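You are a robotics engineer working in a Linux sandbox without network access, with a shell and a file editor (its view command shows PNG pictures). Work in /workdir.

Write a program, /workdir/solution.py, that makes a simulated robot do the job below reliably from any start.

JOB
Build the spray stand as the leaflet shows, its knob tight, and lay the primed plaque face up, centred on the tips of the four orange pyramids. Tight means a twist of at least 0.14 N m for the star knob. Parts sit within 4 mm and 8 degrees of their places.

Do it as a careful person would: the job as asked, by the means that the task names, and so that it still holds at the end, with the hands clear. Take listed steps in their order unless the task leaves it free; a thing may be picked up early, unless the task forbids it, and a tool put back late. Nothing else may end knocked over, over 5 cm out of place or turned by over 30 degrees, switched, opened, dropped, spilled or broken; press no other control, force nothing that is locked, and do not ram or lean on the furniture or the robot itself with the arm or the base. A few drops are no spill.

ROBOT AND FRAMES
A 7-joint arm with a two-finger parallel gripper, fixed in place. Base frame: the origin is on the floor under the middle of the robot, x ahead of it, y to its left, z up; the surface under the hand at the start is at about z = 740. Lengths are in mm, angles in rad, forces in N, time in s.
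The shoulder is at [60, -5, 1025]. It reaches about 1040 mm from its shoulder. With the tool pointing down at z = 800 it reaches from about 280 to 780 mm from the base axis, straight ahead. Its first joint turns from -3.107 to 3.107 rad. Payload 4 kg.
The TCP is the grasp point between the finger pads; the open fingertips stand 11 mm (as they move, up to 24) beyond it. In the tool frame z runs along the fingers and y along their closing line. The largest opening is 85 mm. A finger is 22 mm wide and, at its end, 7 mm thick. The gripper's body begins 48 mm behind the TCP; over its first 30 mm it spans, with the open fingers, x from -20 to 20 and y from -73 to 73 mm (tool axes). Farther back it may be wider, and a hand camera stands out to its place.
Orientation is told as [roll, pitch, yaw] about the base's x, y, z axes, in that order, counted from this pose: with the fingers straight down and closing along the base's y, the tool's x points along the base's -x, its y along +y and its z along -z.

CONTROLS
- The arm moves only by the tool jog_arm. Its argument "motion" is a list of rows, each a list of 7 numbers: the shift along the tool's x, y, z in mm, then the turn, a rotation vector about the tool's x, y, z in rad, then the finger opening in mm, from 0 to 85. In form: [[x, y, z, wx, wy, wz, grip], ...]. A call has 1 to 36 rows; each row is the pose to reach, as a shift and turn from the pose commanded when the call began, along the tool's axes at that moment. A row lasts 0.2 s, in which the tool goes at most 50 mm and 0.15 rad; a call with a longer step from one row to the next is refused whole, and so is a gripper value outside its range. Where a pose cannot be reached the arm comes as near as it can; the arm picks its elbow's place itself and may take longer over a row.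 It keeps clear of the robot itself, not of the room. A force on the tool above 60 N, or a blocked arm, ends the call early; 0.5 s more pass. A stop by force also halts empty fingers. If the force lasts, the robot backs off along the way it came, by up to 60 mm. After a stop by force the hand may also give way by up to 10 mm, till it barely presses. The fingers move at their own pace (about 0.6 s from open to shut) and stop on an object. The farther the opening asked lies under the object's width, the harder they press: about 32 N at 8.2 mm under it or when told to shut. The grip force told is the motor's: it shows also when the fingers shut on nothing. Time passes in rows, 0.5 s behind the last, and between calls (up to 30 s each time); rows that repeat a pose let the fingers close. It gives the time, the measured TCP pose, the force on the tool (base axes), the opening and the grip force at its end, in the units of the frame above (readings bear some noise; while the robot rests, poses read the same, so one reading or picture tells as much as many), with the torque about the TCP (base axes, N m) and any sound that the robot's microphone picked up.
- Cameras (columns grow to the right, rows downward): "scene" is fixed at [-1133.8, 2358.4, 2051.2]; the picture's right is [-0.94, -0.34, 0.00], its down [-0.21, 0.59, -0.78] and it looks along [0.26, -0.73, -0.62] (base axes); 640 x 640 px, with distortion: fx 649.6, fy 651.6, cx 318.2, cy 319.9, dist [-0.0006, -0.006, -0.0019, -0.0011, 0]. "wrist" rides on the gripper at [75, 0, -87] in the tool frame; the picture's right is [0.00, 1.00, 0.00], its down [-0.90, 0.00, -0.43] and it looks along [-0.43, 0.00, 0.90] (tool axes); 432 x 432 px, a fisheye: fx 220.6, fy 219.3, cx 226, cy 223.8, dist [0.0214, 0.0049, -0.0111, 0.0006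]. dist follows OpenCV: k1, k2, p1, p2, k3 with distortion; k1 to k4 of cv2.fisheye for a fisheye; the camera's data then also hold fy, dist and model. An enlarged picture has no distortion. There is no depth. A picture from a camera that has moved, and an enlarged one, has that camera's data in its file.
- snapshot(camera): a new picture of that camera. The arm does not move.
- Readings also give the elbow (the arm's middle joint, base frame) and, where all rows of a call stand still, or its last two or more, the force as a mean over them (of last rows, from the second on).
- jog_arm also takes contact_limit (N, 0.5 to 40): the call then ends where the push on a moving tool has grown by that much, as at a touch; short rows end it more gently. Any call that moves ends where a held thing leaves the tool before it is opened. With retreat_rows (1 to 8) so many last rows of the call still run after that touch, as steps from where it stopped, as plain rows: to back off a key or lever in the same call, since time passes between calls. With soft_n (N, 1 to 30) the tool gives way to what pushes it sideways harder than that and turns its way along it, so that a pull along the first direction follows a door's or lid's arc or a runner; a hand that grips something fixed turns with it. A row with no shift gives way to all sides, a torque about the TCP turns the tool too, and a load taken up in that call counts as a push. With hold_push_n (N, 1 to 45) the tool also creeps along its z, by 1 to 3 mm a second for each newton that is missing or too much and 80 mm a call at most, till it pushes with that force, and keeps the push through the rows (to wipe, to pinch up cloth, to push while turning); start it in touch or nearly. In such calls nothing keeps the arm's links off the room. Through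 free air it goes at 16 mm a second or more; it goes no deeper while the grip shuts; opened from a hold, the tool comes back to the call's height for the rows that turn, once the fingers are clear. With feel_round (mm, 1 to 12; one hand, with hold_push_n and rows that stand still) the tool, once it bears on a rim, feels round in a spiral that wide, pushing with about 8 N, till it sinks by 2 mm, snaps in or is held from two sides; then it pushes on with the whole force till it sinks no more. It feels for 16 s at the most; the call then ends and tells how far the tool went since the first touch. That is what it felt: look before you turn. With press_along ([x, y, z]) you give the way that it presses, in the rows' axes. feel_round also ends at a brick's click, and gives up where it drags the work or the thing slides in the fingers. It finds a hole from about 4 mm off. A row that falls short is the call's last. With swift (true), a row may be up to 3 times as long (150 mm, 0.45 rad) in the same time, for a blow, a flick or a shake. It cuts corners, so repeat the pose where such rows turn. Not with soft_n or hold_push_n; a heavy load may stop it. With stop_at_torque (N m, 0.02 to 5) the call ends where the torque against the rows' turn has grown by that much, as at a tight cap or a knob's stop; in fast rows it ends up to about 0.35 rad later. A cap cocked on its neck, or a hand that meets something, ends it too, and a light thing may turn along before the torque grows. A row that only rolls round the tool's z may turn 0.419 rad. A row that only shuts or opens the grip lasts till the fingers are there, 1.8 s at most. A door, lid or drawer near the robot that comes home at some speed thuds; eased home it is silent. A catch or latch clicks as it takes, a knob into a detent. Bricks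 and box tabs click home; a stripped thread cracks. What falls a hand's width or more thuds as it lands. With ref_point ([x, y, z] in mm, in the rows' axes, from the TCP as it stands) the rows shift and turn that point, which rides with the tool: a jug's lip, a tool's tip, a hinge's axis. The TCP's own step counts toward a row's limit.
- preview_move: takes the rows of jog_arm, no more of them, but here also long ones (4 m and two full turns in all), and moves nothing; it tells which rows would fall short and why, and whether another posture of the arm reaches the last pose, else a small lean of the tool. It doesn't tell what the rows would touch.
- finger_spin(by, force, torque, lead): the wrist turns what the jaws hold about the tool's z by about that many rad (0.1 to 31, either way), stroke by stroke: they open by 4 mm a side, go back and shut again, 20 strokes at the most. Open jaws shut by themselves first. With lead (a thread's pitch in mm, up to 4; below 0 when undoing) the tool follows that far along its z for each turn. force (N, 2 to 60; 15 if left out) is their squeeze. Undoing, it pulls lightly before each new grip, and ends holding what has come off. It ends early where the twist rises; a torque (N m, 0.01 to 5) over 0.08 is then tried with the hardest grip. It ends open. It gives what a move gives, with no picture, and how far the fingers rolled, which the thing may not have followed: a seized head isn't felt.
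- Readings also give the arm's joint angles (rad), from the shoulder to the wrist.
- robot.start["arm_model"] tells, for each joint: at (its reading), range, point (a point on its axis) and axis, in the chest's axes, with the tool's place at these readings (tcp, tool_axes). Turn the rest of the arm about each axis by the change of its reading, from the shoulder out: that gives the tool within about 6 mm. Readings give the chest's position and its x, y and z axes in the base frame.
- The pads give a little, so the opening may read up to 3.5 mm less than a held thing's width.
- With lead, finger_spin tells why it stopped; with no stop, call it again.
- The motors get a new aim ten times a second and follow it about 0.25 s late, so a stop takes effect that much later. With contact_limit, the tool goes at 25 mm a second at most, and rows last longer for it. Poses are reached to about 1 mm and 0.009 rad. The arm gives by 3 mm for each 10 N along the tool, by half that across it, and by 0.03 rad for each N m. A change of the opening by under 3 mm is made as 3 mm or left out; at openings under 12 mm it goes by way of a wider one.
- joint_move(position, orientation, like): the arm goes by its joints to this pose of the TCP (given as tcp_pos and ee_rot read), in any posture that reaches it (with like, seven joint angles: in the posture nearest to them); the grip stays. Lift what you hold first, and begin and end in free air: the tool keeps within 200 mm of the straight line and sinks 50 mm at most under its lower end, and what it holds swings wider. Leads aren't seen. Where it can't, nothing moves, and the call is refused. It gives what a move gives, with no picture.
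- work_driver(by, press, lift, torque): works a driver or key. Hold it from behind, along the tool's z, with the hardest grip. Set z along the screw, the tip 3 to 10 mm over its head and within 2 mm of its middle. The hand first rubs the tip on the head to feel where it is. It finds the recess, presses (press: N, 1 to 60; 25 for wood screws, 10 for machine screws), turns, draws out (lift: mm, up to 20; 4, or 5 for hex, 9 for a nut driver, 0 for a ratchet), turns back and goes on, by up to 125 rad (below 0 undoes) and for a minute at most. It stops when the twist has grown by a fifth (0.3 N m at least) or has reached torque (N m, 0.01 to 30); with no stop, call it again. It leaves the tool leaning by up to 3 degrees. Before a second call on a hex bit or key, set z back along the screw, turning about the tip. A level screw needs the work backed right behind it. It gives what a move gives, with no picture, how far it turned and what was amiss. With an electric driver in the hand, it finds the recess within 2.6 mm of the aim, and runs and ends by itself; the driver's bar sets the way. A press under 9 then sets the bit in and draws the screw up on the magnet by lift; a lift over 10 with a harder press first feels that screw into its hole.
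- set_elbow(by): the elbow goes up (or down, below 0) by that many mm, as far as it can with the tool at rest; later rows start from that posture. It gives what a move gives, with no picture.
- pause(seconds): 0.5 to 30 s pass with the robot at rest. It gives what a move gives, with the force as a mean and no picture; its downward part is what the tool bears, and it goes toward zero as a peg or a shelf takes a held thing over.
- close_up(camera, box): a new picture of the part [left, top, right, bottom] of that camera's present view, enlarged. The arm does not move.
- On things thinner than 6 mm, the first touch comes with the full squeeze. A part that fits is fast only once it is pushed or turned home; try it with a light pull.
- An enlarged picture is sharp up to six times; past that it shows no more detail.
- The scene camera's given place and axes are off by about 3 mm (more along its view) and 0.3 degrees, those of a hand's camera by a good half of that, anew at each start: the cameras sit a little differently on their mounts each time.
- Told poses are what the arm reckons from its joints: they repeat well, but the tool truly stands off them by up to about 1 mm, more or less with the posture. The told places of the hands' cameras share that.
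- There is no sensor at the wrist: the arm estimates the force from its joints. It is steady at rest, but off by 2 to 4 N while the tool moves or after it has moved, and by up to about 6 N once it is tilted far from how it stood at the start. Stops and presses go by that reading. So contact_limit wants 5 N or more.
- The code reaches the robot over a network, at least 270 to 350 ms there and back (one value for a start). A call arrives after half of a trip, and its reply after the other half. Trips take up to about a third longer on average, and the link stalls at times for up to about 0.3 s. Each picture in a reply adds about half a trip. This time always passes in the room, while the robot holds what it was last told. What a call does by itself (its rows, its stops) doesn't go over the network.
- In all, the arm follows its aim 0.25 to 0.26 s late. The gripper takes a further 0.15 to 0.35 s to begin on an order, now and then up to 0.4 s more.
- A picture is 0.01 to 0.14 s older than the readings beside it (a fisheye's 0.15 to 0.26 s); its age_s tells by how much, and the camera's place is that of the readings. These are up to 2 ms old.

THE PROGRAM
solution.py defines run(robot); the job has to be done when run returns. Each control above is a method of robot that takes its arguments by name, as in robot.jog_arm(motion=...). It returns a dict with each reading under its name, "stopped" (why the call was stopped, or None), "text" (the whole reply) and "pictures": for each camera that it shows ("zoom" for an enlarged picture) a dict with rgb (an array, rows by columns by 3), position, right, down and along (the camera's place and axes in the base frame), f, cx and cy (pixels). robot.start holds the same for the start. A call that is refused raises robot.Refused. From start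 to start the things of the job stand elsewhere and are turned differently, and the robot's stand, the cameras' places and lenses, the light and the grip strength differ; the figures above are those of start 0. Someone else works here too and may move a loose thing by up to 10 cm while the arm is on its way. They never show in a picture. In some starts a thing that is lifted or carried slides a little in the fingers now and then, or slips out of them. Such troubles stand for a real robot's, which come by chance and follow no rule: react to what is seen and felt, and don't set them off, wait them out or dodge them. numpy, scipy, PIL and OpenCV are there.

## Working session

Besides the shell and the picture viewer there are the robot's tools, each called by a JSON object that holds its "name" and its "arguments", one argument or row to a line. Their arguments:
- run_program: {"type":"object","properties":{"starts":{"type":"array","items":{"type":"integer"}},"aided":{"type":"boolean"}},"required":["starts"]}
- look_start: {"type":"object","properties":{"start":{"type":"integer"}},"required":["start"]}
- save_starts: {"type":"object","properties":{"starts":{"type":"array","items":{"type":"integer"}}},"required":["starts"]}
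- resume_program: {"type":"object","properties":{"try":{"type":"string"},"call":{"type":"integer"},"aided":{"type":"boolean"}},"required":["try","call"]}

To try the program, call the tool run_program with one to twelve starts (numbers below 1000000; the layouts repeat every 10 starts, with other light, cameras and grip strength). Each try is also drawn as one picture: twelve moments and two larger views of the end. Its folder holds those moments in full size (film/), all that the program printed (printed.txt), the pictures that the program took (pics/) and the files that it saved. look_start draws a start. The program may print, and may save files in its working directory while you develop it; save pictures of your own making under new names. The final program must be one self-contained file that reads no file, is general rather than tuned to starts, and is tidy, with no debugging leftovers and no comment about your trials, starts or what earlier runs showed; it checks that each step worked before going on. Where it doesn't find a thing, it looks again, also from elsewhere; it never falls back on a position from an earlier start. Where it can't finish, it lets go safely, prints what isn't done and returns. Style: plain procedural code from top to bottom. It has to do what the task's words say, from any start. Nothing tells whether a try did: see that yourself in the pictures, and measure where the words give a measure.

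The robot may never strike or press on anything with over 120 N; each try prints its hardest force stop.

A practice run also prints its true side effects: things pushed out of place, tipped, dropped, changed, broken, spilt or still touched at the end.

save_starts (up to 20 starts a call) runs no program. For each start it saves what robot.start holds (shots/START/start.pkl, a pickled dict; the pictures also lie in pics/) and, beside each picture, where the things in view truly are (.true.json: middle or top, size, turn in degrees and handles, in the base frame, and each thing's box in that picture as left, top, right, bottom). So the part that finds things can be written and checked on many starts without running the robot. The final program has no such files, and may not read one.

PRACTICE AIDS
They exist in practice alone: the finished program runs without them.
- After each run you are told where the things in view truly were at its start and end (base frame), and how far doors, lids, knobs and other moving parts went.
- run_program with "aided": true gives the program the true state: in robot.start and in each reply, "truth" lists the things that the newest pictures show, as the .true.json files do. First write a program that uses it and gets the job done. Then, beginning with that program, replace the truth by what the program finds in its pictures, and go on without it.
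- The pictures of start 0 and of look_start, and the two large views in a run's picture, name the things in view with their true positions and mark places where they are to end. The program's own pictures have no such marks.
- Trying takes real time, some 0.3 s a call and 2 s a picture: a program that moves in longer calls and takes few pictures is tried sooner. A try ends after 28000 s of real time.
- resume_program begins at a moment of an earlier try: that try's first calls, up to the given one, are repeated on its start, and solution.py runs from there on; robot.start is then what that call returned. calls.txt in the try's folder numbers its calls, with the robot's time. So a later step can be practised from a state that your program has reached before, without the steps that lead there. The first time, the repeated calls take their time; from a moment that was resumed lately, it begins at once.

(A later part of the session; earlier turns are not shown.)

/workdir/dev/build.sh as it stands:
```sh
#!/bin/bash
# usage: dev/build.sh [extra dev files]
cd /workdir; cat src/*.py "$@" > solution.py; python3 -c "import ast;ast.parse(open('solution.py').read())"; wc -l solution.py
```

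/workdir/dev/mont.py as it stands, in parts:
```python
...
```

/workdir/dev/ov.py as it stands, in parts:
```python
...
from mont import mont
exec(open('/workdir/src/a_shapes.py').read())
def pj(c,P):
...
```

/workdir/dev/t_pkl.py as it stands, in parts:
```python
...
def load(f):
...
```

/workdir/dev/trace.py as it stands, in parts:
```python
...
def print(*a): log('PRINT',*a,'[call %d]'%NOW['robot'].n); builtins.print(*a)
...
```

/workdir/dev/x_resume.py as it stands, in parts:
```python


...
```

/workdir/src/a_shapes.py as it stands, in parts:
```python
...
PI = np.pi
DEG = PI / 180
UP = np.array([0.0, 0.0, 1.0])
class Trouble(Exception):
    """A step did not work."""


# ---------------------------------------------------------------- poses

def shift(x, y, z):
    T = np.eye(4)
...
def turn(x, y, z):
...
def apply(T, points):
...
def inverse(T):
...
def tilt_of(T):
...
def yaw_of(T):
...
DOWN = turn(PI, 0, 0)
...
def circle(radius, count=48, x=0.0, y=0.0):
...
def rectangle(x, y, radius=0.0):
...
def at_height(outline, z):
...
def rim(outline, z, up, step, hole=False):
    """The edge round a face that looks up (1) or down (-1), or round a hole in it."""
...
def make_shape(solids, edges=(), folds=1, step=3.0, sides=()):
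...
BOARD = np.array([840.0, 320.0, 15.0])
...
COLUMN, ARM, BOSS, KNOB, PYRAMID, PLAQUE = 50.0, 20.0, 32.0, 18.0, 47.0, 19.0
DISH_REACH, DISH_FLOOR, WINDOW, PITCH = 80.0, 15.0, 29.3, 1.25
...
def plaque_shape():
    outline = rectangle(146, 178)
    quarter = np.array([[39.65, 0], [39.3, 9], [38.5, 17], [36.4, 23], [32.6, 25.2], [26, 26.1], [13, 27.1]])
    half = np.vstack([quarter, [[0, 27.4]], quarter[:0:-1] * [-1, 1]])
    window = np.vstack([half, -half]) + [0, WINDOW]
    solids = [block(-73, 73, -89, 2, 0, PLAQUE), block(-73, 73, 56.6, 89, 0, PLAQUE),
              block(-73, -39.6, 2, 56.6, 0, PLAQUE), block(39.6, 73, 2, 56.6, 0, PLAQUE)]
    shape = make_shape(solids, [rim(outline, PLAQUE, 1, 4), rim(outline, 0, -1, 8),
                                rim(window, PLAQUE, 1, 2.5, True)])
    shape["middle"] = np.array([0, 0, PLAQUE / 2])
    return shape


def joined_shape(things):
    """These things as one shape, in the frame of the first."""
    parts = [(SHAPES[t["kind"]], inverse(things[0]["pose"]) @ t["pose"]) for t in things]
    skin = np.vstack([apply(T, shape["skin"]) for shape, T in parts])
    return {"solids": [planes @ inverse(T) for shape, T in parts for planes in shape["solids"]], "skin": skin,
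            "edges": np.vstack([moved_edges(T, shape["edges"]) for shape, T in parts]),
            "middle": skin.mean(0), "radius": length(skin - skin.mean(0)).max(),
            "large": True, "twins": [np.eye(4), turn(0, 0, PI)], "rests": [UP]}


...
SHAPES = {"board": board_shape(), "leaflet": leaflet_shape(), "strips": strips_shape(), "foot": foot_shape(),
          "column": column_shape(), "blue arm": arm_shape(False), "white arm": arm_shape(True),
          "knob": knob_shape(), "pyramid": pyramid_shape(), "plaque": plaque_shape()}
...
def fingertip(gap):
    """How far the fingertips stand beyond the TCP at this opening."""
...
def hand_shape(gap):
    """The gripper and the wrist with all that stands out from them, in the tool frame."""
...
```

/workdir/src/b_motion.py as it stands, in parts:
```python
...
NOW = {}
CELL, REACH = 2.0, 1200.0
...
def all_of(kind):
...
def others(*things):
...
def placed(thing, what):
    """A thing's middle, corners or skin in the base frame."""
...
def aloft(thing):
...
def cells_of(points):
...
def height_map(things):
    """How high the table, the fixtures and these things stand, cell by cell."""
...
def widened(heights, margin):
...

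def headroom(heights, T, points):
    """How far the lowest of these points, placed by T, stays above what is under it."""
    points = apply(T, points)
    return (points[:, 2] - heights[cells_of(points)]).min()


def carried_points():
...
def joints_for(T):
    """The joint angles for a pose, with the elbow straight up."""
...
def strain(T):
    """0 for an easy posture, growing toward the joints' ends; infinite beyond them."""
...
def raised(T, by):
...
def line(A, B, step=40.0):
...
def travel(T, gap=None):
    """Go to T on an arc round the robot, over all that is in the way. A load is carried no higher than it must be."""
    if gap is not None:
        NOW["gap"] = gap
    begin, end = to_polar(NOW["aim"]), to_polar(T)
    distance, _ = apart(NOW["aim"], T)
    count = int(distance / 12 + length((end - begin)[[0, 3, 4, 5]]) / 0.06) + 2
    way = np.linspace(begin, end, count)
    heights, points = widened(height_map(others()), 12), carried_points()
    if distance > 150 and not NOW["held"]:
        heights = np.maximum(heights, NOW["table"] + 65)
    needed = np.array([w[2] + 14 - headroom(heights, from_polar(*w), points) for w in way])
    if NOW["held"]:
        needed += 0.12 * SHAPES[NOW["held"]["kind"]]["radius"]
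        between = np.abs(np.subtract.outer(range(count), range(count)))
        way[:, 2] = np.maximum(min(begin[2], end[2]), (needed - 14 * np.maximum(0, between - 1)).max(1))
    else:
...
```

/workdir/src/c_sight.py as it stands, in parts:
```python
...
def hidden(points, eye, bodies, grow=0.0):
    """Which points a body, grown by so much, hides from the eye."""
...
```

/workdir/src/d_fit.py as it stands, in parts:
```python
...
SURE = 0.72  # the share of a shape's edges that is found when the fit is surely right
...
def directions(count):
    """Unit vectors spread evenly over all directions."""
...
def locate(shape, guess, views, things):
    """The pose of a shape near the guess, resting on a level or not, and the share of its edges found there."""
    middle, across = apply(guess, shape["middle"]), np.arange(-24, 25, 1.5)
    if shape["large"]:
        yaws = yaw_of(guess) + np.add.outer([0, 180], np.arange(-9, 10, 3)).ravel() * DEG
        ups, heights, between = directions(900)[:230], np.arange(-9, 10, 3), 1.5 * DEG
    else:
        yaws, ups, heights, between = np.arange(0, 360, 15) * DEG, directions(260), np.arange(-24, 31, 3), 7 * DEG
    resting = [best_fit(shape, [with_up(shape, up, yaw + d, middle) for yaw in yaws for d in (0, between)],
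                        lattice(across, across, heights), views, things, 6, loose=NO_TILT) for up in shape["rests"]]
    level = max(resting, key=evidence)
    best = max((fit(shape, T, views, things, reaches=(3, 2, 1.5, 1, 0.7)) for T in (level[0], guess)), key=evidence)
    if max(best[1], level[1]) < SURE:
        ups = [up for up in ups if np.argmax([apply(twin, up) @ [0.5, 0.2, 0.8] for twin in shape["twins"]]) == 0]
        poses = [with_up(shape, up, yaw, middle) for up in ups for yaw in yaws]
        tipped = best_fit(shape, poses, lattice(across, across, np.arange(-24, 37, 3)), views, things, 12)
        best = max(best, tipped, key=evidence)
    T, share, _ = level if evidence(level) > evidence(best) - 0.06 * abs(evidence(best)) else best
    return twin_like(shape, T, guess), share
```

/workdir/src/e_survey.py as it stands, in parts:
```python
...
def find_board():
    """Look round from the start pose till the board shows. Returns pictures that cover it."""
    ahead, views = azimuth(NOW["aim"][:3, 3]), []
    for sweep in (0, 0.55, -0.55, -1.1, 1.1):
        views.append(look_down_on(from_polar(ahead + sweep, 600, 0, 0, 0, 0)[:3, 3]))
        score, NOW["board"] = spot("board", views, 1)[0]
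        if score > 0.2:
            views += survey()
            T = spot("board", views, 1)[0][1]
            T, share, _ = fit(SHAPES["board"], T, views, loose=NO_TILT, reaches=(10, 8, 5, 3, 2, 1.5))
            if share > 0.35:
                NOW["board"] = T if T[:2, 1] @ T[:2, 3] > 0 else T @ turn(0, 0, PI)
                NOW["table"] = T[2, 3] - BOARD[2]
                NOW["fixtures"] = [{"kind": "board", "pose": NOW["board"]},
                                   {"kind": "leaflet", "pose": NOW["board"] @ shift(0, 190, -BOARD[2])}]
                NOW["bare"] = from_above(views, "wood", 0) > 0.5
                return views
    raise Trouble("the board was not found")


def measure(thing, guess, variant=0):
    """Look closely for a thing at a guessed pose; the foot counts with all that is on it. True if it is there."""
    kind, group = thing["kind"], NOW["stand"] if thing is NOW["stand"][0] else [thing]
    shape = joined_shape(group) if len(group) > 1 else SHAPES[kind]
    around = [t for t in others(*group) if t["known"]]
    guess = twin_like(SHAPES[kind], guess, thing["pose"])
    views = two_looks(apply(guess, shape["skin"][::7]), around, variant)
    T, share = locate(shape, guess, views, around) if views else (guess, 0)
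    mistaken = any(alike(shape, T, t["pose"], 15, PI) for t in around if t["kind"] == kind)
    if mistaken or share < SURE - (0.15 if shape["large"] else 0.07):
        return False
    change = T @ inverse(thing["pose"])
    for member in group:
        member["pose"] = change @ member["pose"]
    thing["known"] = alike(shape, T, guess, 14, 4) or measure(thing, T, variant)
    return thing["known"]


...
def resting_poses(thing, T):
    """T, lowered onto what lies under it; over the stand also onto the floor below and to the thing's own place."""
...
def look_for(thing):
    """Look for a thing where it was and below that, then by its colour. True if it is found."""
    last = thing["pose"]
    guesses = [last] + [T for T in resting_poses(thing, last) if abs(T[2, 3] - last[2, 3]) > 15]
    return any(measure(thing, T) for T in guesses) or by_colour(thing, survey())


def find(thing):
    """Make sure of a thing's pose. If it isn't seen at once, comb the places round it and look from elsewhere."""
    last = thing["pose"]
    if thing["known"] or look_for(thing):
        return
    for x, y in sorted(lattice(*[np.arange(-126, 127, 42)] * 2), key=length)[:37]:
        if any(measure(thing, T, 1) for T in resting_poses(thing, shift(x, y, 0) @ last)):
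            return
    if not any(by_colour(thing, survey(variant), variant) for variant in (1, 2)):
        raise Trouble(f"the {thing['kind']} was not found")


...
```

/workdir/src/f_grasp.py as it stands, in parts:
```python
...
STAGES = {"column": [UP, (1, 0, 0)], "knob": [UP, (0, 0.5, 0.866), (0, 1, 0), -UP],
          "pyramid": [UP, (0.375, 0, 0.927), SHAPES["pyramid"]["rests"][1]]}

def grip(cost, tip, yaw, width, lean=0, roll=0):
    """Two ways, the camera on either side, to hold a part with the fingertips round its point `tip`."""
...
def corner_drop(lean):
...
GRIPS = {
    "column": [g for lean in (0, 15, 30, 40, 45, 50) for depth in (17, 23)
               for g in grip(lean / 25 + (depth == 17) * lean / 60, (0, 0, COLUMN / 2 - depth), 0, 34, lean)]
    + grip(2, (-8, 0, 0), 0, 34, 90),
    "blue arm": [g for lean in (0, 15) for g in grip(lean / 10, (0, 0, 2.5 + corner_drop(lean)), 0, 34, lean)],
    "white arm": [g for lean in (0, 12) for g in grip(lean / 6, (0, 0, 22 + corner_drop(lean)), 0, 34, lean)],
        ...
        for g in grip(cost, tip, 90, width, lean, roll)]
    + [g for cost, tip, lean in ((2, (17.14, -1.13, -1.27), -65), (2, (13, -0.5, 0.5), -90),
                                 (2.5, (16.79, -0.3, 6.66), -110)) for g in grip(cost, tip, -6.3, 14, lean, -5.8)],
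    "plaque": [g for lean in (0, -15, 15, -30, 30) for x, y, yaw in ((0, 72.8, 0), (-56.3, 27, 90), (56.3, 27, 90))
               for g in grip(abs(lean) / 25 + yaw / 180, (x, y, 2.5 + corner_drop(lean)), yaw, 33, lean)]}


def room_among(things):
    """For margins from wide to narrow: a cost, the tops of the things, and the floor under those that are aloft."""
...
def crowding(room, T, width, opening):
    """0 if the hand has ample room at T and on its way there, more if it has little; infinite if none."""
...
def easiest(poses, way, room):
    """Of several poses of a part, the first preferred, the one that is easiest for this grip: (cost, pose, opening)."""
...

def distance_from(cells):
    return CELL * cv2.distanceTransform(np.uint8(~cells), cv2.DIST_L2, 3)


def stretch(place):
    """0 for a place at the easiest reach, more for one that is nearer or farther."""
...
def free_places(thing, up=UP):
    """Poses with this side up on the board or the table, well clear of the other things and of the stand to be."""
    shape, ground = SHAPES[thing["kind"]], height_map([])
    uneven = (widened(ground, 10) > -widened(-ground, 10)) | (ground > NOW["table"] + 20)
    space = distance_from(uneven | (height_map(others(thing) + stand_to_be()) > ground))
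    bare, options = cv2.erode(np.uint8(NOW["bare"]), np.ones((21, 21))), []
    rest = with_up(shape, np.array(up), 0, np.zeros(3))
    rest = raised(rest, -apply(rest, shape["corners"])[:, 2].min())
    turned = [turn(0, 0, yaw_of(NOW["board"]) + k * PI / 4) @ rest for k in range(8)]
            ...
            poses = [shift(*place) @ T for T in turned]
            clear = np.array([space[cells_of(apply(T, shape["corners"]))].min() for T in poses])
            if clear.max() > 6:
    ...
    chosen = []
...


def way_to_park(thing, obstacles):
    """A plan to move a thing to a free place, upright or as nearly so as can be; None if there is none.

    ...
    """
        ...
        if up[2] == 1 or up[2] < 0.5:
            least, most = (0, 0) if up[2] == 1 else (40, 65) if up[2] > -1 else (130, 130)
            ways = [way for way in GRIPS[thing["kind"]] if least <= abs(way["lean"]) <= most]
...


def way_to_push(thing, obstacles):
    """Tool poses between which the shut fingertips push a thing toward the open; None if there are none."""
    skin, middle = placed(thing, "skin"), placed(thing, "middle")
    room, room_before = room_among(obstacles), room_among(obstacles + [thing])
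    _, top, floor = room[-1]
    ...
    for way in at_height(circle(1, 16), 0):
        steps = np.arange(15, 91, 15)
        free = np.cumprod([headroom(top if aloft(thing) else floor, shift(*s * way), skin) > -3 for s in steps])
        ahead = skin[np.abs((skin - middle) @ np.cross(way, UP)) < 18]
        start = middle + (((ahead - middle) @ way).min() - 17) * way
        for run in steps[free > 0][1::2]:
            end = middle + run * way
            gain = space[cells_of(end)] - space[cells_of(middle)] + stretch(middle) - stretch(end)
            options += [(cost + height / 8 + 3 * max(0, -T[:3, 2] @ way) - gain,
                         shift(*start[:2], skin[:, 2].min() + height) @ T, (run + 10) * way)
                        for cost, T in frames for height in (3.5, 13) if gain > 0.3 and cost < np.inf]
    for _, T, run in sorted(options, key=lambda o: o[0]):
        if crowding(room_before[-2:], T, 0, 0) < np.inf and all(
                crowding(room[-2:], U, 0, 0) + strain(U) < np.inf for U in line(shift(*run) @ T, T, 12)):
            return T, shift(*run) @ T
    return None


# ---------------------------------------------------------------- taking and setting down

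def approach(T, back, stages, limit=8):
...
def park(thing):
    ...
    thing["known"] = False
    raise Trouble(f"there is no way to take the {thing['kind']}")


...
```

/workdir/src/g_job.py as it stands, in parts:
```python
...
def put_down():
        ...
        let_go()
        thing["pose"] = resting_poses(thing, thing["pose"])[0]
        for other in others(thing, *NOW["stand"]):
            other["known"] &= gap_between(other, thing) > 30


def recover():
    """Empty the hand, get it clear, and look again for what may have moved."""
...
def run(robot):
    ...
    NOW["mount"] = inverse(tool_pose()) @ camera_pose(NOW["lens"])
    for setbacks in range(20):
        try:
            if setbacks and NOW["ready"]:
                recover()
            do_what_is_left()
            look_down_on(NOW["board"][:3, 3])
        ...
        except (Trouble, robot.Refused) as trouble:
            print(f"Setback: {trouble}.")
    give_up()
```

```bash
cd /workdir; python3 - <<'E'
def sub(p,old,new,n=1):
    s=open(p).read(); assert s.count(old)==n,(p,old,s.count(old)); open(p,'w').write(s.replace(old,new))
sub('src/a_shapes.py','''    """A step did not work."""
''','''    """A step did not work."""


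class DeadEnd(Trouble):
    """A step has tried all that it knows."""
''')
sub('src/a_shapes.py','''    shape = make_shape(solids, [rim(outline, PLAQUE, 1, 4), rim(outline, 0, -1, 8),
                                rim(window, PLAQUE, 1, 2.5, True)])
    shape["middle"] = np.array([0, 0, PLAQUE / 2])
    return shape
''','''    rebate = rectangle(92.4, 67.4) + [0, WINDOW]
    edges = [rim(outline, PLAQUE, 1, 4), rim(outline, 0, -1, 8), rim(window, PLAQUE, 1, 2.5, True),
             rim(rebate, 0, -1, 2.5, True), rim(window, 7.4, -1, 2.5, True)]
    return dict(make_shape(solids, edges, sides=[(0, 1, 0), (0, 0, -1)]), middle=np.array([0, 0, PLAQUE / 2]))
''')
sub('src/b_motion.py','''def headroom(heights, T, points):''','''def heights_to_clear():
    """The heights of all that isn't held, widened. A dropped thing may stand on end anywhere near where it fell."""
    heights = widened(height_map(others()), 12)
    for thing in others():
        if thing.get("dropped"):
            size, spot = 1.6 * SHAPES[thing["kind"]]["radius"], np.zeros_like(heights)
            spot[cells_of(placed(thing, "middle"))] = 1
            heights = np.maximum(heights, (distance_from(spot > 0) < size) * (NOW["table"] + BOARD[2] + size))
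    return heights


def headroom(heights, T, points):''')
sub('src/f_grasp.py','''def distance_from(cells):
    return CELL * cv2.distanceTransform(np.uint8(~cells), cv2.DIST_L2, 3)


''','')
sub('src/b_motion.py','''def heights_to_clear():''','''def distance_from(cells):
    return CELL * cv2.distanceTransform(np.uint8(~cells), cv2.DIST_L2, 3)


def heights_to_clear():''')
sub('src/b_motion.py','''            size, spot = 1.6 * SHAPES[thing["kind"]]["radius"], np.zeros_like(heights)
            spot[cells_of(placed(thing, "middle"))] = 1
            heights = np.maximum(heights, (distance_from(spot > 0) < size) * (NOW["table"] + BOARD[2] + size))
''','''            size, place = 1.6 * SHAPES[thing["kind"]]["radius"], np.zeros(heights.shape, bool)
            place[cells_of(placed(thing, "middle"))] = True
            heights = np.maximum(heights, (distance_from(place) < size) * (NOW["table"] + BOARD[2] + size))
''')
sub('src/b_motion.py','widened(height_map(others()), 12), carried_points()','heights_to_clear(), carried_points()')
sub('src/c_sight.py','widened(height_map(others()), 12), carried_points()','heights_to_clear(), carried_points()')
sub('src/d_fit.py','''        ups, heights, between = directions(900)[:230], np.arange(-9, 10, 3), 1.5 * DEG
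''','''        ups = [up for up in directions(900) if (shape["rests"] @ up).max() > 0.6]
        heights, between = np.arange(-9, 10, 3), 1.5 * DEG
''')
sub('src/a_shapes.py','"rests": [UP]}','"rests": UP[None]}')
sub('src/e_survey.py','''    if mistaken or share < SURE - (0.15 if shape["large"] else 0.07):
        return False
''','''    if mistaken or share < SURE - (0.07 if kind in ("column", "knob") else 0.15):
        return False
    thing["dropped"] = False
''')
sub('src/e_survey.py','''key=length)[:37]:''','''key=length)[:9 if large else 37]:''')
sub('src/e_survey.py','''    last = thing["pose"]
    if thing["known"] or look_for''','''    last, large = thing["pose"], SHAPES[thing["kind"]]["large"]
    if thing["known"] or look_for''')
sub('src/e_survey.py','''raise Trouble(f"the {thing['kind']} was not found")''','''raise DeadEnd(f"the {thing['kind']} was not found")''')
sub('src/e_survey.py','''raise Trouble("the board was not found")''','''raise DeadEnd("the board was not found")''')
sub('src/f_grasp.py','''raise Trouble(f"there is no way to take''','''raise DeadEnd(f"there is no way to take''')
sub('src/f_grasp.py','''          "pyramid": [UP, (0.375, 0, 0.927), SHAPES["pyramid"]["rests"][1]]}''','''          "pyramid": [UP, (0.375, 0, 0.927), SHAPES["pyramid"]["rests"][1]], "plaque": [UP, (0, 1, 0)]}''')
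sub('src/f_grasp.py','''(x, y, 2.5 + corner_drop(lean)), yaw, 33, lean)]}''','''(x, y, 2.5 + corner_drop(lean)), yaw, 33, lean)]
    + [g for lean, z in ((45, 10), (135, 9)) for x in (-56.3, 56.3) for g in grip(3, (x, 22, z), -90, 33, lean)]}''')
sub('src/f_grasp.py','''                         shift(*start[:2], skin[:, 2].min() + height) @ T, (run + 10) * way)
                        for cost, T in frames for height in (3.5, 13) if gain > 0.3 and cost < np.inf]
    for _, T, run in sorted(options, key=lambda o: o[0]):
        if crowding(room_before[-2:], T, 0, 0) < np.inf and all(
                crowding(room[-2:], U, 0, 0) + strain(U) < np.inf for U in line(shift(*run) @ T, T, 12)):
            return T, shift(*run) @ T
    return None
''','''                         shift(*start[:2], skin[:, 2].min() + height) @ T, way, run)
                        for cost, T in frames for height in (3.5, 13) if gain > 0.3 and cost < np.inf]
    edges = apply(thing["pose"], SHAPES[thing["kind"]]["edges"][:, :3])
    for _, T, way, run in sorted(options, key=lambda o: o[0]):
        if crowding(room_before[-2:], T, 0, 0) < np.inf:
            touch = next((s for s in range(4, 48, 4)
                          if hidden(edges, middle + 1e4 * way, [(hand_shape(0), shift(*s * way) @ T)]).any()), 48)
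            end = shift(*(touch + run) * way) @ T
            if all(crowding(room[-2:], U, 0, 0) + strain(U) < np.inf for U in line(end, T, 12)):
                return T, end
    return None
''')
sub('src/g_job.py','''        thing["pose"] = resting_poses(thing, thing["pose"])[0]
''','''        thing.update(pose=resting_poses(thing, thing["pose"])[0], dropped=goal is None)
''')
sub('src/g_job.py','''    for setbacks in range(20):
        try:
            if setbacks and NOW["ready"]:
                recover()
''','''    patience = 20
    while patience > 0:
        try:
            if NOW["ready"]:
                recover()
''')
sub('src/g_job.py','''            print(f"Setback: {trouble}.")
''','''            print(f"Setback: {trouble}.")
            patience -= 5 if isinstance(trouble, DeadEnd) else 1
''')
E
cat > /tmp/t_pl.py <<'E'
import sys; sys.path.insert(0,'/workdir/dev')
from lib import *
for g in GRIPS['plaque'][-8::2]:
    T=inverse(g['hold']); print(g['lean'],T[:3,3],T[:3,2],T[:3,1])
    # hand against plaque
    for gap in (33,41,48):
        p=apply(T,hand_shape(gap)['skin']); ins=np.zeros(len(p),bool); dep=0
        for pl in SHAPES['plaque']['solids']: dep=max(dep,(-(p@pl[:,:3].T+pl[:,3]).max(1)).max())
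        print('  gap',gap,'depth',round(dep,1),end='')
    print()
for f in glob.glob('/workdir/runs/023_start41/v0[689][045]_locate_plaque.pkl')+glob.glob('/workdir/runs/022_start4[13]/v*_locate_plaque.pkl'):
    d=pickle.load(open(f,'rb')); views=d['views']
    for v in views: v['hand']=[(hand_shape(d['gap']),v['tool'])]
    t=time.time(); T,q=locate(SHAPES['plaque'],d['guess'],views,d['things']); print(f[-40:],round(q,2),T[:3,3],round(tilt_of(T)/DEG,1),round(yaw_of(T)/DEG,1),round(time.time()-t))
E
python3 /tmp/t_pl.py
```

```text
45 [-56.3   38.77  26.77] [ 0.   -0.71 -0.71] [-1. -0.  0.]
  gap 33 depth 0.2  gap 41 depth 0  gap 48 depth 0
45 [56.3  38.77 26.77] [ 0.   -0.71 -0.71] [-1. -0.  0.]
  gap 33 depth 0.2  gap 41 depth 0  gap 48 depth 0
135 [-56.3   38.77  -7.77] [ 0.   -0.71  0.71] [-1. -0.  0.]
  gap 33 depth 0.2  gap 41 depth 0  gap 48 depth 0
135 [56.3  38.77 -7.77] [ 0.   -0.71  0.71] [-1. -0.  0.]
  gap 33 depth 0.2  gap 41 depth 0  gap 48 depth 0
/runs/023_start41/v080_locate_plaque.pkl 0.9 [ 706.93 -277.05  785.84] 170.3 -76.1 5
/runs/023_start41/v064_locate_plaque.pkl 0.17 [619.79 -64.29 828.84] 90.0 89.7 21
/runs/023_start41/v095_locate_plaque.pkl 0.94 [ 409.52 -532.68  766.51] 175.3 -43.9 5
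/runs/023_start41/v065_locate_plaque.pkl 0.21 [618.34 -64.32 849.03] 90.0 89.9 21
/runs/022_start41/v003_locate_plaque.pkl 0.86 [ 672.61 -360.75  774.98] 0.0 -89.9 4
/runs/022_start41/v053_locate_plaque.pkl 0.86 [628.76 -49.95 877.29] 0.6 -89.6 3
/runs/022_start43/v003_locate_plaque.pkl 0.93 [ 672.35 -359.8   775.42] 0.0 -90.1 5
/runs/022_start43/v050_locate_plaque.pkl 0.89 [628.28 -50.35 877.54] 0.0 -90.0 3
```

```bash
cd /workdir; python3 - <<'E'
def sub(p,old,new,n=1):
    s=open(p).read(); assert s.count(old)==n,(p,old,s.count(old)); open(p,'w').write(s.replace(old,new))
sub('src/f_grasp.py','''space[cells_of(apply(T, shape["corners"]))].min()''','''space[cells_of(apply(T, shape["edges"][::3, :3]))].min()''')
E
ls runs/023_start41/state*; sed -n '580,586p' runs/023_start41/calls.txt; cat > /tmp/cfg.py <<'E'

STATE='/workdir/runs/023_start41/state_set_pyramids_522.pkl'
E
dev/build.sh dev/x_resume.py /tmp/cfg.py dev/trace.py
```

```text
runs/023_start41/state_lay_plaque_417.pkl
runs/023_start41/state_screw_on_knob_254.pkl
runs/023_start41/state_set_pyramids_293.pkl
runs/023_start41/state_set_pyramids_522.pkl
runs/023_start41/state_set_pyramids_737.pkl
runs/023_start41/state_set_pyramids_741.pkl
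runs/023_start41/state_set_pyramids_745.pkl
runs/023_start41/state_set_pyramids_749.pkl
runs/023_start41/state_set_pyramids_753.pkl
runs/023_start41/state_set_pyramids_757.pkl
runs/023_start41/state_set_pyramids_761.pkl
runs/023_start41/state_set_pyramids_765.pkl
runs/023_start41/state_set_pyramids_769.pkl
runs/023_start41/state_set_pyramids_773.pkl
runs/023_start41/state_slip_over_post_0.pkl
runs/023_start41/state_slip_over_post_105.pkl
runs/023_start41/state_slip_over_post_179.pkl
runs/023_start41/state_slip_over_post_20.pkl
runs/023_start41/state_slip_over_post_205.pkl
runs/023_start41/state_slip_over_post_229.pkl
580 1311.8 s jog_arm
581 1312.2 s close_up
582 1314.6 s jog_arm
583 1315.0 s close_up
584 1318.8 s jog_arm
585 1319.2 s close_up
586 1319.7 s close_up
1785 solution.py
```

{"name": "resume_program", "arguments": {
  "try": "023_start41",
  "call": 583
}}

```text
start 41: the program ran to its end; ended at 1700 s after 152 calls; force stops 0; side effects: none; picture: runs/024_start41/film.png
truly, at the start (base frame, mm): square column middle [416.0, -354.0, 765.0], turned -171.0 degrees; blue cross arm middle [627.0, 205.0, 765.0], turned 0.0 degrees; white cross arm middle [627.0, 320.0, 771.0], turned 0.0 degrees; orange pyramid middle [552.0, 108.0, 778.0], turned 120.0 degrees; orange pyramid middle [512.0, -47.0, 778.0], turned -174.0 degrees; orange pyramid middle [709.0, -222.0, 778.0], turned 15.0 degrees; orange pyramid middle [747.0, -63.0, 778.0], turned -157.0 degrees; primed plaque middle [672.0, -360.0, 784.0], turned -90.0 degrees; star knob middle [436.0, -277.0, 749.0], turned 95.0 degrees; stand foot middle [627.0, -50.0, 807.0], turned -90.0 degrees; spray kit board middle [627.0, -50.0, 757.0], turned -90.0 degrees
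truly, at the end (base frame, mm): square column middle [628.0, -50.0, 790.0], turned 135.0 degrees; blue cross arm middle [627.0, -50.0, 825.0], turned -45.0 degrees; white cross arm middle [627.0, -50.0, 831.0], turned 44.0 degrees; orange pyramid middle [404.0, 405.0, 764.0], turned -180.0 degrees; orange pyramid middle [574.0, 12.0, 853.0], turned 29.0 degrees; orange pyramid middle [642.0, -144.0, 770.0], turned 107.0 degrees; orange pyramid middle [364.0, -433.0, 764.0], turned 164.0 degrees; primed plaque middle [707.0, -277.0, 776.0], turned 102.0 degrees; star knob middle [627.0, -50.0, 856.0], turned 132.0 degrees; stand foot middle [627.0, -50.0, 807.0], turned -90.0 degrees; spray kit board middle [627.0, -50.0, 757.0], turned -90.0 degrees; spray stand leaflet middle [928.0, -61.0, 873.0], turned -89.0 degrees
Setback: there is no way to take the pyramid.
Setback: there is no way to take the pyramid.
Setback: there is no way to take the pyramid.
Setback: there is no way to take the pyramid.
Not done: the pyramids, the plaque could not be put in place.
```

```bash
cd /workdir; grep -v "near_\|hold_\|cost inf" runs/024_start41/log.txt | grep -v "  jog.*gap [1-9].*None$" | cut -c1-170 | head -50; cd runs/024_start41; python3 - <<'E'
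import cv2,glob,numpy as np
fs=sorted(glob.glob('v*locate_pyramid.jpg'))
print(fs)
cv2.imwrite('/tmp/a.png',np.hstack([cv2.imread(fs[-1])[:,:864]]))
E
```

```text
 1315 state /workdir/runs/023_start41/state_set_pyramids_522.pkl
 1315 ==== STEP set_pyramids [] after call 0
 1322 v001_locate_plaque share 0.25 [656.7 -76.1 844.4 | yaw -87.7 tilt 90.0] d [5.7 8.9 4.3] rot [  1.9 -90.4   1.8] n 8 42s
 1361 v002_locate_plaque share 0.37 [628.7 -67.5 766.4 | yaw -88.9 tilt 180.0] d [-12.8  17.8 -18.7] rot [ -6.6 179.5   0. ] n 8 39s
 1405 spot plaque [('0.72', '[704.0 -280.0 775.1 | yaw 105.0 tilt 0.0]'), ('0.31', '[744.0 -268.0 775.1 | yaw 105.0 tilt 0.0]'), ('0.28', '[620.0 -300.0 775.1 | yaw 105.0
 1415 v003_locate_plaque share 0.92 [706.8 -276.8 785.8 | yaw -76.7 tilt 170.2] d [ 3.2  1.6 -8.1] rot [  41.3 -174.4   15.4] n 8 5s
 1415 ==== STEP park ['pyramid'] after call 36
 1415 plan pyramid [568.2 -105.8 830.0 | yaw 34.1 tilt 0.0] cost 1.35 lean 0 w 31 46 46 goal [369.7 -431.6 740.1 | yaw 165.0 tilt 0.0] 0.5s
 1459 v006_locate_pyramid share 0.86 [369.0 -431.8 740.3 | yaw 164.3 tilt 0.0] d [-0.6 -0.3 -0.4] rot [ 0.3 -0.1 -0.8] n 2 1s
 1459 ==== STEP park ['pyramid'] after call 57
 1459 plan pyramid [681.8 5.9 830.6 | yaw -87.8 tilt 0.0] cost 1.47 lean 0 w 30 45 45 goal [409.1 408.4 740.1 | yaw -60.0 tilt 0.0] 0.2s
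 1500 v009_locate_pyramid share 0.89 [410.1 408.3 740.3 | yaw -59.7 tilt 0.0] d [ 0.5  0.3 -0.1] rot [ 0.3 -0.   0.4] n 2 1s
 1500 plan pyramid [573.9 3.9 830.5 | yaw -87.1 tilt 0.0] cost 1.12 lean 0 w 31 46 46 goal [571.0 5.0 829.9 | yaw -89.8 tilt 0.0] 0.1s
 1531 v013_locate_pyramid share 0.90 [571.1 6.8 829.9 | yaw -90.7 tilt 0.0] d [-0.1 -0.2 -0.5] rot [ 0.4 -0.3 -0.9] n 2 1s
 1531 ==== STEP park ['pyramid'] after call 98
 1544   jog 1 None {'contact_limit': 8} err [-0.5 -0.2 -1.5] F [0.6, 2.6, -1.3] gap 0.0 None
 1546   jog 4 None {'contact_limit': 8} err [-0.7  0.1 -1. ] F [-0.6, 4.9, -0.5] gap 0.0 None
 1548   jog 2 None {'contact_limit': 8} err [-0.5 -0.2 -1.4] F [0.4, 3.7, 0.6] gap 0.0 None
 1551   jog 7 None {'contact_limit': 8} err [ 5.5 -4.7  3.6] F [0.7, 3.9, 0.0] gap 0.0 stopped in row 7: the force on the tool changed by as much as was aske
 1552   jog 1 None {'contact_limit': 8} err [ 0.6 -1.6  2.3] F [2.5, 2.0, 2.7] gap 0.0 None
 1566 v014_locate_pyramid share 0.41 [646.3 -165.0 781.5 | yaw -76.0 tilt 120.2] d [29.8 -5.8  3.3] rot [ 12.6 -18.1 -34.2] n 2 4s
 1583 spot pyramid [('0.53', '[644.0 -152.0 753.1 | yaw 0.0 tilt 0.0]'), ('0.28', '[436.0 396.0 753.1 | yaw 0.0 tilt 0.0]'), ('0.28', '[396.0 -432.0 753.1 | yaw 0.0 tilt 
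 1595 v015_locate_pyramid share 0.78 [653.5 -164.8 775.4 | yaw -46.7 tilt 113.8] d [-1.   2.2 -5.7] rot [-61.  -98.7 -29.9] n 2 1s
 1595 ==== STEP park ['pyramid'] after call 122
 1595 PRINT Setback: there is no way to take the pyramid. [call 122]
 1611 v016_locate_pyramid share 0.78 [653.4 -164.7 775.7 | yaw -46.6 tilt 113.8] d [-0.1  0.   0.2] rot [ 0.  -0.   0.1] n 2 1s
 1611 ==== STEP set_pyramids [] after call 126
 1611 ==== STEP park ['pyramid'] after call 126
 1611 PRINT Setback: there is no way to take the pyramid. [call 126]
 1628 v017_locate_pyramid share 0.76 [653.6 -164.7 775.9 | yaw -46.6 tilt 113.8] d [ 0.2 -0.   0.2] rot [-0.   0.  -0.1] n 2 1s
 1628 ==== STEP set_pyramids [] after call 130
 1628 ==== STEP park ['pyramid'] after call 130
 1642   jog 1 None {'contact_limit': 8} err [ 0.5  0.4 -0.3] F [0.7, 1.9, 1.3] gap 0.0 None
 1644   jog 4 None {'contact_limit': 8} err [ 0.3  0.7 -0.3] F [0.5, 2.7, 1.0] gap 0.0 None
 1645   jog 2 None {'contact_limit': 8} err [ 0.6  0.5 -0.4] F [0.1, 3.9, 0.5] gap 0.0 None
 1647   jog 4 None {'contact_limit': 8} err [0.6 0.5 0.5] F [1.3, 2.7, 2.4] gap 0.0 None
 1657 v018_locate_pyramid share 0.76 [652.8 -166.0 775.4 | yaw -44.8 tilt 113.8] d [27.3 -1.2 -0.5] rot [-0.  -0.   1.9] n 2 1s
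 1669 v019_locate_pyramid share 0.77 [653.7 -164.9 776.5 | yaw -44.8 tilt 113.8] d [0.9 1.2 1.1] rot [ 0.   0.  -0.1] n 2 1s
 1669 ==== STEP park ['pyramid'] after call 147
 1669 PRINT Setback: there is no way to take the pyramid. [call 147]
 1686 v020_locate_pyramid share 0.79 [653.5 -164.9 775.5 | yaw -44.8 tilt 113.8] d [-0.1 -0.1 -1. ] rot [ 0. -0.  0.] n 2 1s
 1686 ==== STEP set_pyramids [] after call 151
 1686 ==== STEP park ['pyramid'] after call 151
 1686 PRINT Setback: there is no way to take the pyramid. [call 151]
 1700 PRINT Not done: the pyramids, the plaque could not be put in place. [call 152]
 1700 cpu 160 calls 152
 1700 END foot [628.0 -50.2 755.5 | yaw -89.8 tilt 0.0]
 1700 END plaque [706.8 -276.8 785.8 | yaw -76.7 tilt 170.2]
 1700 END blue arm [627.9 -51.2 814.9 | yaw -44.6 tilt 0.0]
 1700 END white arm [628.3 -50.7 815.0 | yaw 45.0 tilt 0.0]
['v006_locate_pyramid.jpg', 'v009_locate_pyramid.jpg', 'v013_locate_pyramid.jpg', 'v014_locate_pyramid.jpg', 'v015_locate_pyramid.jpg', 'v016_locate_pyramid.jpg', 'v017_locate_pyramid.jpg', 'v018_locate_pyramid.jpg', 'v019_locate_pyramid.jpg', 'v020_locate_pyramid.jpg']
```

View /tmp/a.png

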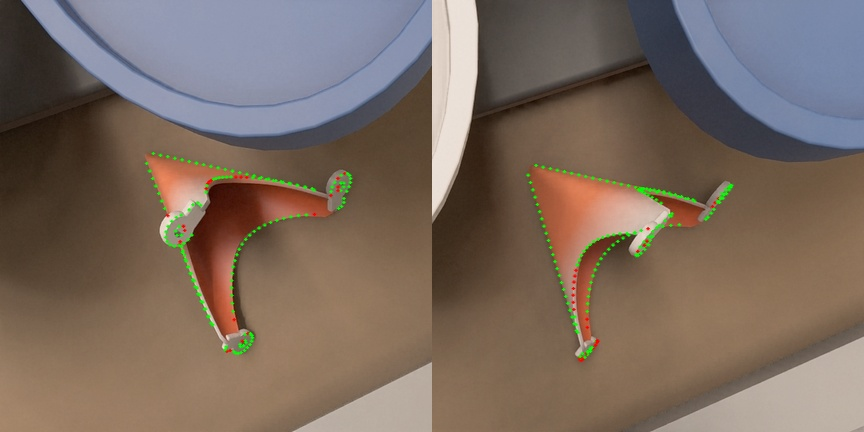

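```bash
cd /workdir; cat dev/t_fuzz.py | head -70; python3 - <<'E'
def sub(p,old,new,n=1):
    s=open(p).read(); assert s.count(old)==n,(p,old,s.count(old)); open(p,'w').write(s.replace(old,new))
s=open('src/f_grasp.py').read()
a=s.index("        steps = np.arange(15, 91, 15)"); b=s.index("# ---------------------------------------------------------------- taking and")
new='''        steps = np.arange(15, 91, 15)
        free = np.cumprod([headroom(top if aloft(thing) else floor, shift(*s * way), skin) > -3 for s in steps])
        ahead = skin[np.abs((skin - middle) @ np.cross(way, UP)) < 18]
        behind = ((middle - ahead) @ way).max()
        start = middle - (behind + 17) * way
        for run in steps[free > 0][1::2]:
            end = middle + run * way
            gain = space[cells_of(end)] - space[cells_of(middle)] + stretch(middle) - stretch(end)
            options += [(cost + height / 8 + 3 * max(0, -T[:3, 2] @ way) - gain,
                         shift(*start[:2], skin[:, 2].min() + height) @ T, (run + 10 + hollow * (behind - 5)) * way)
                        for cost, T in frames for height in (3.5, 13) if gain > 0.3 and cost < np.inf]
    for _, T, run in sorted(options, key=lambda o: o[0]):
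        if crowding(room_before[-2:], T, 0, 0) < np.inf and all(
                crowding(room[-2:], U, 0, 0) + strain(U) < np.inf for U in line(shift(*run) @ T, T, 12)):
            return T, shift(*run) @ T
    return None


'''
s=s[:a]+new+s[b:]
s=s.replace('''    skin, middle = placed(thing, "skin"), placed(thing, "middle")
    room, room_before''','''    skin, middle, hollow = placed(thing, "skin"), placed(thing, "middle"), thing["kind"] == "pyramid"
    room, room_before''')
open('src/f_grasp.py','w').write(s)
E
cat > /tmp/t_st.py <<'E'
import sys; sys.path.insert(0,'/workdir/dev')
from lib import *
NOW.update(pickle.load(open('/workdir/runs/024_start41/state_set_pyramids_151.pkl','rb'))); NOW['reply']={'finger_gap':45}
def ps(T): return '[%.1f %.1f %.1f | yaw %.1f tilt %.1f]'%(*T[:3,3],yaw_of(T)/DEG,tilt_of(T)/DEG)
pl=all_of('plaque')[0]; py=[t for t in all_of('pyramid') if tilt_of(t['pose'])>1][0]
print('push',[ps(T@DOWN) for T in way_to_push(py,others(py)) or []])
print('push w/o plaque',[ps(T@DOWN) for T in way_to_push(py,others(py,pl)) or []], way_to_park(py,others(py,pl)))
room=room_among(others(pl))
for g in GRIPS['plaque'][-8:]:
    T=pl['pose']@inverse(g['hold']); print(g['lean'],ps(T@DOWN),T[:3,2],strain(T),crowding(room,T,33,48), joints_for(T))
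G=free_places(pl,(0,1,0)); print(len(G),[ps(T) for T in G[:8]])
for g in GRIPS['plaque'][-8:]: print(g['lean'],easiest(G,g,room)[0])
print(way_to_park(pl,others(pl)))
E
python3 /tmp/t_st.py
```

```text
exec(open('/workdir/dev/t_plan.py').read().split("if __name__")[0])
import copy
rng=np.random.default_rng(int(sys.argv[2]) if len(sys.argv)>2 else 0)
def collides(t):
    sk=placed(t,'skin')
    for o in others(t)+NOW['fixtures']:
        p=apply(inverse(o['pose']),sk)
        for pl in SHAPES[o['kind']]['solids']:
            if ((p@pl[:,:3].T+pl[:,3]).max(1)<-0.8).any(): return True
        q=apply(inverse(t['pose']),placed(o,'skin'))
        for pl in SHAPES[t['kind']]['solids']:
            if ((q@pl[:,:3].T+pl[:,3]).max(1)<-0.8).any(): return True
    return False
def scatter(t,up,where):
    sh=SHAPES[t['kind']]; F=NOW['stand'][0]['pose']
    for _ in range(500):
        if where=='dish':
            dish=dishes(NOW['stand'][2:4])[rng.integers(4)]; a=rng.uniform(0,7); p=dish[:3,3]+rng.uniform(0,20)*np.array([np.cos(a),np.sin(a),0]); z=dish[2,3]
        else:
            a=rng.uniform(0,2*PI); p=F[:3,3]+rng.uniform(70,170)*np.array([np.cos(a),np.sin(a),0]); z=755
            if not -150<apply(inverse(NOW["board"]),p)[1]<80: continue
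        T=with_up(sh,np.array(up),rng.uniform(0,7),p); t['pose']=raised(T,z-apply(T,sh['corners'])[:,2].min())
        if not collides(t): return True
case=sys.argv[1]
kind,rest,where=case.split(',')
fails=0;n=0
for d in D[2:]:
    setup(d)
    for k in PLACES:
        if k==kind: break
        if 'arm' in k: clear_room()
        mount(k)
    base=copy.deepcopy([(t['pose'],t['known']) for t in NOW['things']])
    for rep in range(2):
        for t,(p,k) in zip(NOW['things'],base): t['pose'],t['known']=p,k
        t=all_of(kind)[0]
        if not scatter(t,SHAPES[kind]['rests'][int(rest)],where): continue
        OUT.clear(); t0=time.time(); at=apply(inverse(NOW['board']),placed(t,'middle'))-apply(inverse(NOW['board']),NOW['stand'][0]['pose'][:3,3]); n+=1
        try:
            goals=[place_of(kind)@turn(0,0,a*DEG) for a in ((0,20,40) if kind=='knob' else (0,))] if kind!='pyramid' else dishes(NOW['stand'][2:4])[:1]
            set_down(fetch(t,goals,upright_grip=kind=='knob'))
            if 'PUSH' in ''.join(OUT) and rep==0: print(d['name'][-2:],at.round(),' | '.join(o.split('[')[0] if 'PARK' in o else o for o in OUT),'%.0fs'%(time.time()-t0))
        except Trouble as e:
            fails+=1; print('FAIL',d['name'][-2:],at.round(),' | '.join(o.split('[')[0] for o in OUT),e,'%.0fs'%(time.time()-t0))
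print(case,'fails',fails,'of',n)
push []
push w/o plaque [] None
45 [757.0 -327.7 769.2 | yaw -11.8 tilt 134.0] [-0.72 -0.03  0.69] inf inf [-0.33  2.02  0.    0.    2.48  2.7   2.02]
45 [757.0 -327.7 769.2 | yaw 168.2 tilt 134.0] [-0.72 -0.03  0.69] inf inf [-0.33  2.02  0.    0.    2.48  2.7  -1.12]
45 [734.6 -219.1 749.9 | yaw -11.8 tilt 134.0] [-0.72 -0.03  0.69] inf inf [-0.23  2.06  0.    0.    2.56  2.79  2.16]
45 [734.6 -219.1 749.9 | yaw 168.2 tilt 134.0] [-0.72 -0.03  0.69] inf inf [-0.23  2.06  0.    0.    2.56  2.79 -0.98]
135 [755.7 -322.0 803.2 | yaw 7.6 tilt 45.7] [-0.67 -0.26 -0.7 ] inf inf [-0.26  1.58  0.    0.    0.54  2.18  0.57]
135 [755.7 -322.0 803.2 | yaw -172.4 tilt 45.7] [-0.67 -0.26 -0.7 ] inf inf [-0.26  1.58  0.    0.    0.54  2.18 -2.57]
135 [733.3 -213.3 784.0 | yaw 7.6 tilt 45.7] [-0.67 -0.26 -0.7 ] inf inf [-0.15  1.6   0.    0.    0.46  2.21  0.43]
135 [733.3 -213.3 784.0 | yaw -172.4 tilt 45.7] [-0.67 -0.26 -0.7 ] inf inf [-0.15  1.6   0.    0.    0.46  2.21 -2.71]
18 ['[356.5 -524.9 829.1 | yaw -45.0 tilt 90.0]', '[349.8 -522.1 829.1 | yaw 0.0 tilt 90.0]', '[343.1 -538.3 829.1 | yaw 135.0 tilt 90.0]', '[349.8 -541.1 829.1 | yaw -180.0 tilt 90.0]', '[356.4 -304.9 829.1 | yaw -45.0 tilt 90.0]', '[349.6 -302.1 829.1 | yaw 0.0 tilt 90.0]', '[342.9 -304.9 829.1 | yaw 45.0 tilt 90.0]', '[342.9 -318.3 829.1 | yaw 135.0 tilt 90.0]']
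45 0.3878932188123412
45 0.4325670036578697
45 0.3878932188123412
45 0.7952493544645478
135 0.7002493544737972
135 0.2928932188145631
135 0.3375670036618258
135 0.2928932188145631
None
```

```bash
cd /workdir; cat >> /tmp/t_st.py <<'E'
thing=py; obstacles=others(py,pl)
skin, middle = placed(thing, "skin"), placed(thing, "middle"); print(middle)
room, room_before = room_among(obstacles), room_among(obstacles + [thing])
_, top, floor = room[-1]
space = np.minimum(distance_from(top > skin[:, 2].min() + 18), 90) / 25
for way in at_height(circle(1, 16), 0):
    steps = np.arange(15, 91, 15)
    free = np.cumprod([headroom(top if aloft(thing) else floor, shift(*s * way), skin) > -3 for s in steps])
    ahead = skin[np.abs((skin - middle) @ np.cross(way, UP)) < 18]
    behind = ((middle - ahead) @ way).max(); start = middle - (behind + 17) * way
    gains=[space[cells_of(middle+run*way)] - space[cells_of(middle)] + stretch(middle) - stretch(middle+run*way) for run in steps[1::2]]
    ok=[]
    for lean in (0,12,25,40,55):
      for side in np.arange(12)*PI/6:
        for heading in np.arange(8)*PI/4:
            T=turn(0, 0, side) @ turn(lean * DEG, 0, 0) @ turn(0, 0, heading) @ DOWN @ shift(0, 0, -fingertip(0))
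            T=shift(*start[:2],skin[:,2].min()+3.5)@raised(T, -apply(T, hand_shape(0)["skin"])[:, 2].min())
            if strain(T)<np.inf and crowding(room_before[-2:],T,0,0)<np.inf: ok.append((lean,round(side/DEG),round(heading/DEG)))
    print(way[:2],free,np.array(gains),start.round(),len(ok),ok[:4])
E
python3 /tmp/t_st.py | tail -17
```

```text
[ 642.55 -150.29  767.43]
[1. 0.] [1 1 1 1 1 1] [-0.92 -1.13 -0.77] [ 610. -150.  767.] 24 [(12, 0, 315), (25, 330, 315), (40, 0, 0), (40, 0, 45)]
[0.92 0.38] [1 1 0 0 0 0] [-0.87 -1.11 -1.36] [ 609. -164.  767.] 66 [(0, 0, 135), (0, 0, 315), (0, 90, 45), (0, 90, 225)]
[0.71 0.71] [1 0 0 0 0 0] [-0.78 -0.95 -1.13] [ 609. -184.  767.] 162 [(0, 0, 90), (0, 0, 270), (0, 0, 315), (0, 30, 45)]
[0.38 0.92] [0 0 0 0 0 0] [-0.67 -0.74 -0.81] [ 621. -203.  767.] 218 [(0, 0, 0), (0, 0, 45), (0, 0, 90), (0, 0, 225)]
[0. 1.] [0 0 0 0 0 0] [-0.56 -0.5  -0.46] [ 643. -206.  767.] 213 [(0, 0, 0), (0, 0, 45), (0, 0, 90), (0, 0, 225)]
[-0.38  0.92] [0 0 0 0 0 0] [-0.03 -0.06 -0.13] [ 661. -195.  767.] 171 [(0, 0, 45), (0, 0, 90), (0, 0, 225), (0, 0, 270)]
[-0.71  0.71] [1 0 0 0 0 0] [ 0.07 -0.12 -0.15] [ 675. -182.  767.] 108 [(0, 0, 45), (0, 0, 90), (0, 0, 225), (0, 0, 270)]
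[-0.92  0.38] [1 1 0 0 0 0] [ 0.   -0.03 -0.28] [ 693. -171.  767.] 48 [(12, 0, 90), (12, 0, 270), (12, 0, 315), (12, 30, 45)]
[-1.  0.] [1 1 1 1 1 1] [ 0.21 -0.05 -0.18] [ 700. -150.  767.] 9 [(25, 0, 90), (25, 0, 270), (40, 330, 315), (55, 330, 0)]
[-0.92 -0.38] [1 1 1 1 1 1] [0.57 0.79 1.22] [ 692. -130.  767.] 0 []
[-0.71 -0.71] [1 1 1 1 1 1] [0.99 1.47 2.15] [ 667. -125.  767.] 0 []
[-0.38 -0.92] [1 1 1 1 1 1] [1.13 2.11 2.98] [ 654. -123.  767.] 0 []
[-0. -1.] [1 1 1 1 1 1] [0.9  1.95 2.69] [ 643. -113.  767.] 0 []
[ 0.38 -0.92] [1 1 1 1 1 1] [0.53 1.2  1.93] [ 627. -112.  767.] 0 []
[ 0.71 -0.71] [1 1 1 1 1 1] [0.06 0.38 1.14] [ 613. -120.  767.] 0 []
[ 0.92 -0.38] [1 1 1 1 1 1] [-0.46 -0.3   0.22] [ 607. -135.  767.] 5 [(40, 0, 315), (55, 0, 270), (55, 0, 315), (55, 330, 90)]
```

```bash
cd /workdir; python3 - <<'E'
def sub(p,old,new,n=1):
    s=open(p).read(); assert s.count(old)==n,(p,old,s.count(old)); open(p,'w').write(s.replace(old,new))
p='src/f_grasp.py'
sub(p,"steps = np.arange(15, 91, 15)\n","steps = np.arange(15, 151, 15)\n")
sub(p,"options += [(cost + height / 8 + 3 * max(0, -T[:3, 2] @ way) - gain,","options += [(cost + height / 8 + run / 60 + 3 * max(0, -T[:3, 2] @ way) - gain,")
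sub(p,'''    + [g for cost, tip, lean in ((2, (17.14, -1.13, -1.27), -65), (2, (13, -0.5, 0.5), -90),
                                 (2.5, (16.79, -0.3, 6.66), -110)) for g in grip(cost, tip, -6.3, 14, lean, -5.8)],
''','''    + [g for cost, tip, lean in (
        (2, (17.1, -1.1, -1.3), -65), (2, (13, -0.5, 0.5), -90), (2.5, (16.8, -0.3, 6.7), -110),
        (3, (16.8, -0.3, 6.7), -128), (4, (16.8, -0.3, 6.7), -145)) for g in grip(cost, tip, -6.3, 14, lean, -5.8)],
''')
sub(p,'''for g in grip(3, (x, 22, z), -90, 33, lean)]}''','''for g in grip(3, (x, 22, z), -90, 33, lean)]
    + grip(3, (0, 72.8, 16.5), 0, 33, 180)}''')
sub(p,'"plaque": [UP, (0, 1, 0)]}','"plaque": [UP, (0, 1, 0), -UP]}')
sub(p,"else (130, 130)","else (130, 135)")
E
cat > /tmp/t_st.py <<'E'
import sys; sys.path.insert(0,'/workdir/dev')
from lib import *
NOW.update(pickle.load(open('/workdir/runs/024_start41/state_set_pyramids_151.pkl','rb'))); NOW['reply']={'finger_gap':45}
def ps(T): return '[%.1f %.1f %.1f | yaw %.1f tilt %.1f]'%(*T[:3,3],yaw_of(T)/DEG,tilt_of(T)/DEG)
pl=all_of('plaque')[0]; py=[t for t in all_of('pyramid') if tilt_of(t['pose'])>1][0]
def w(x): return x and (round(x['cost'],1),x['lean'],ps(x['goal']))
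t=time.time()
print('push',[ps(T@DOWN) for T in way_to_push(py,others(py)) or []],w(way_to_park(py,others(py))),time.time()-t)
print('push w/o plaque',[ps(T@DOWN) for T in way_to_push(py,others(py,pl)) or []], w(way_to_park(py,others(py,pl))))
print(w(way_to_park(pl,others(pl))))
room=room_among(others(py))
for g in GRIPS['pyramid'][-6:]:
  for tw in SHAPES['pyramid']['twins']:
    T=py['pose']@tw@inverse(g['hold'])
    if T[2,2]<-.5: print(g['lean'],ps(T@DOWN),T[:3,2],strain(T),crowding(room,T,14,22), joints_for(T))
E
python3 /tmp/t_st.py
```

```text
push ['[700.0 -160.7 785.9 | yaw -90.0 tilt 25.0]', '[504.6 -160.7 785.9 | yaw -90.0 tilt 25.0]'] None 2.8660290241241455
push w/o plaque ['[700.0 -160.7 785.9 | yaw -90.0 tilt 25.0]', '[504.6 -160.7 785.9 | yaw -90.0 tilt 25.0]'] None
None
-110 [646.5 -152.0 812.8 | yaw -59.3 tilt 3.9] [ 0.04 -0.05 -1.  ] 0.0 inf [-0.23  0.88  0.    1.26  0.05  0.94 -0.83]
-110 [646.5 -152.0 812.8 | yaw 120.7 tilt 3.9] [ 0.04 -0.05 -1.  ] 0.32759993302488216 inf [-0.23  0.88  0.    1.26  0.05  0.94  2.31]
-128 [650.4 -158.6 812.1 | yaw -59.2 tilt 14.1] [-0.12  0.21 -0.97] 0.0 inf [-0.34  1.08  0.    0.85 -0.16  1.4  -0.65]
-128 [650.4 -158.6 812.1 | yaw 120.8 tilt 14.1] [-0.12  0.21 -0.97] 0.6507326329941786 inf [-0.34  1.08  0.    0.85 -0.16  1.4   2.5 ]
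-145 [653.9 -164.5 809.3 | yaw -59.1 tilt 31.1] [-0.26  0.45 -0.86] inf inf [-0.42  1.5   0.    0.   -0.35  2.07 -0.71]
-145 [653.9 -164.5 809.3 | yaw 120.9 tilt 31.1] [-0.26  0.45 -0.86] inf inf [-0.42  1.5   0.    0.   -0.35  2.07  2.43]
```

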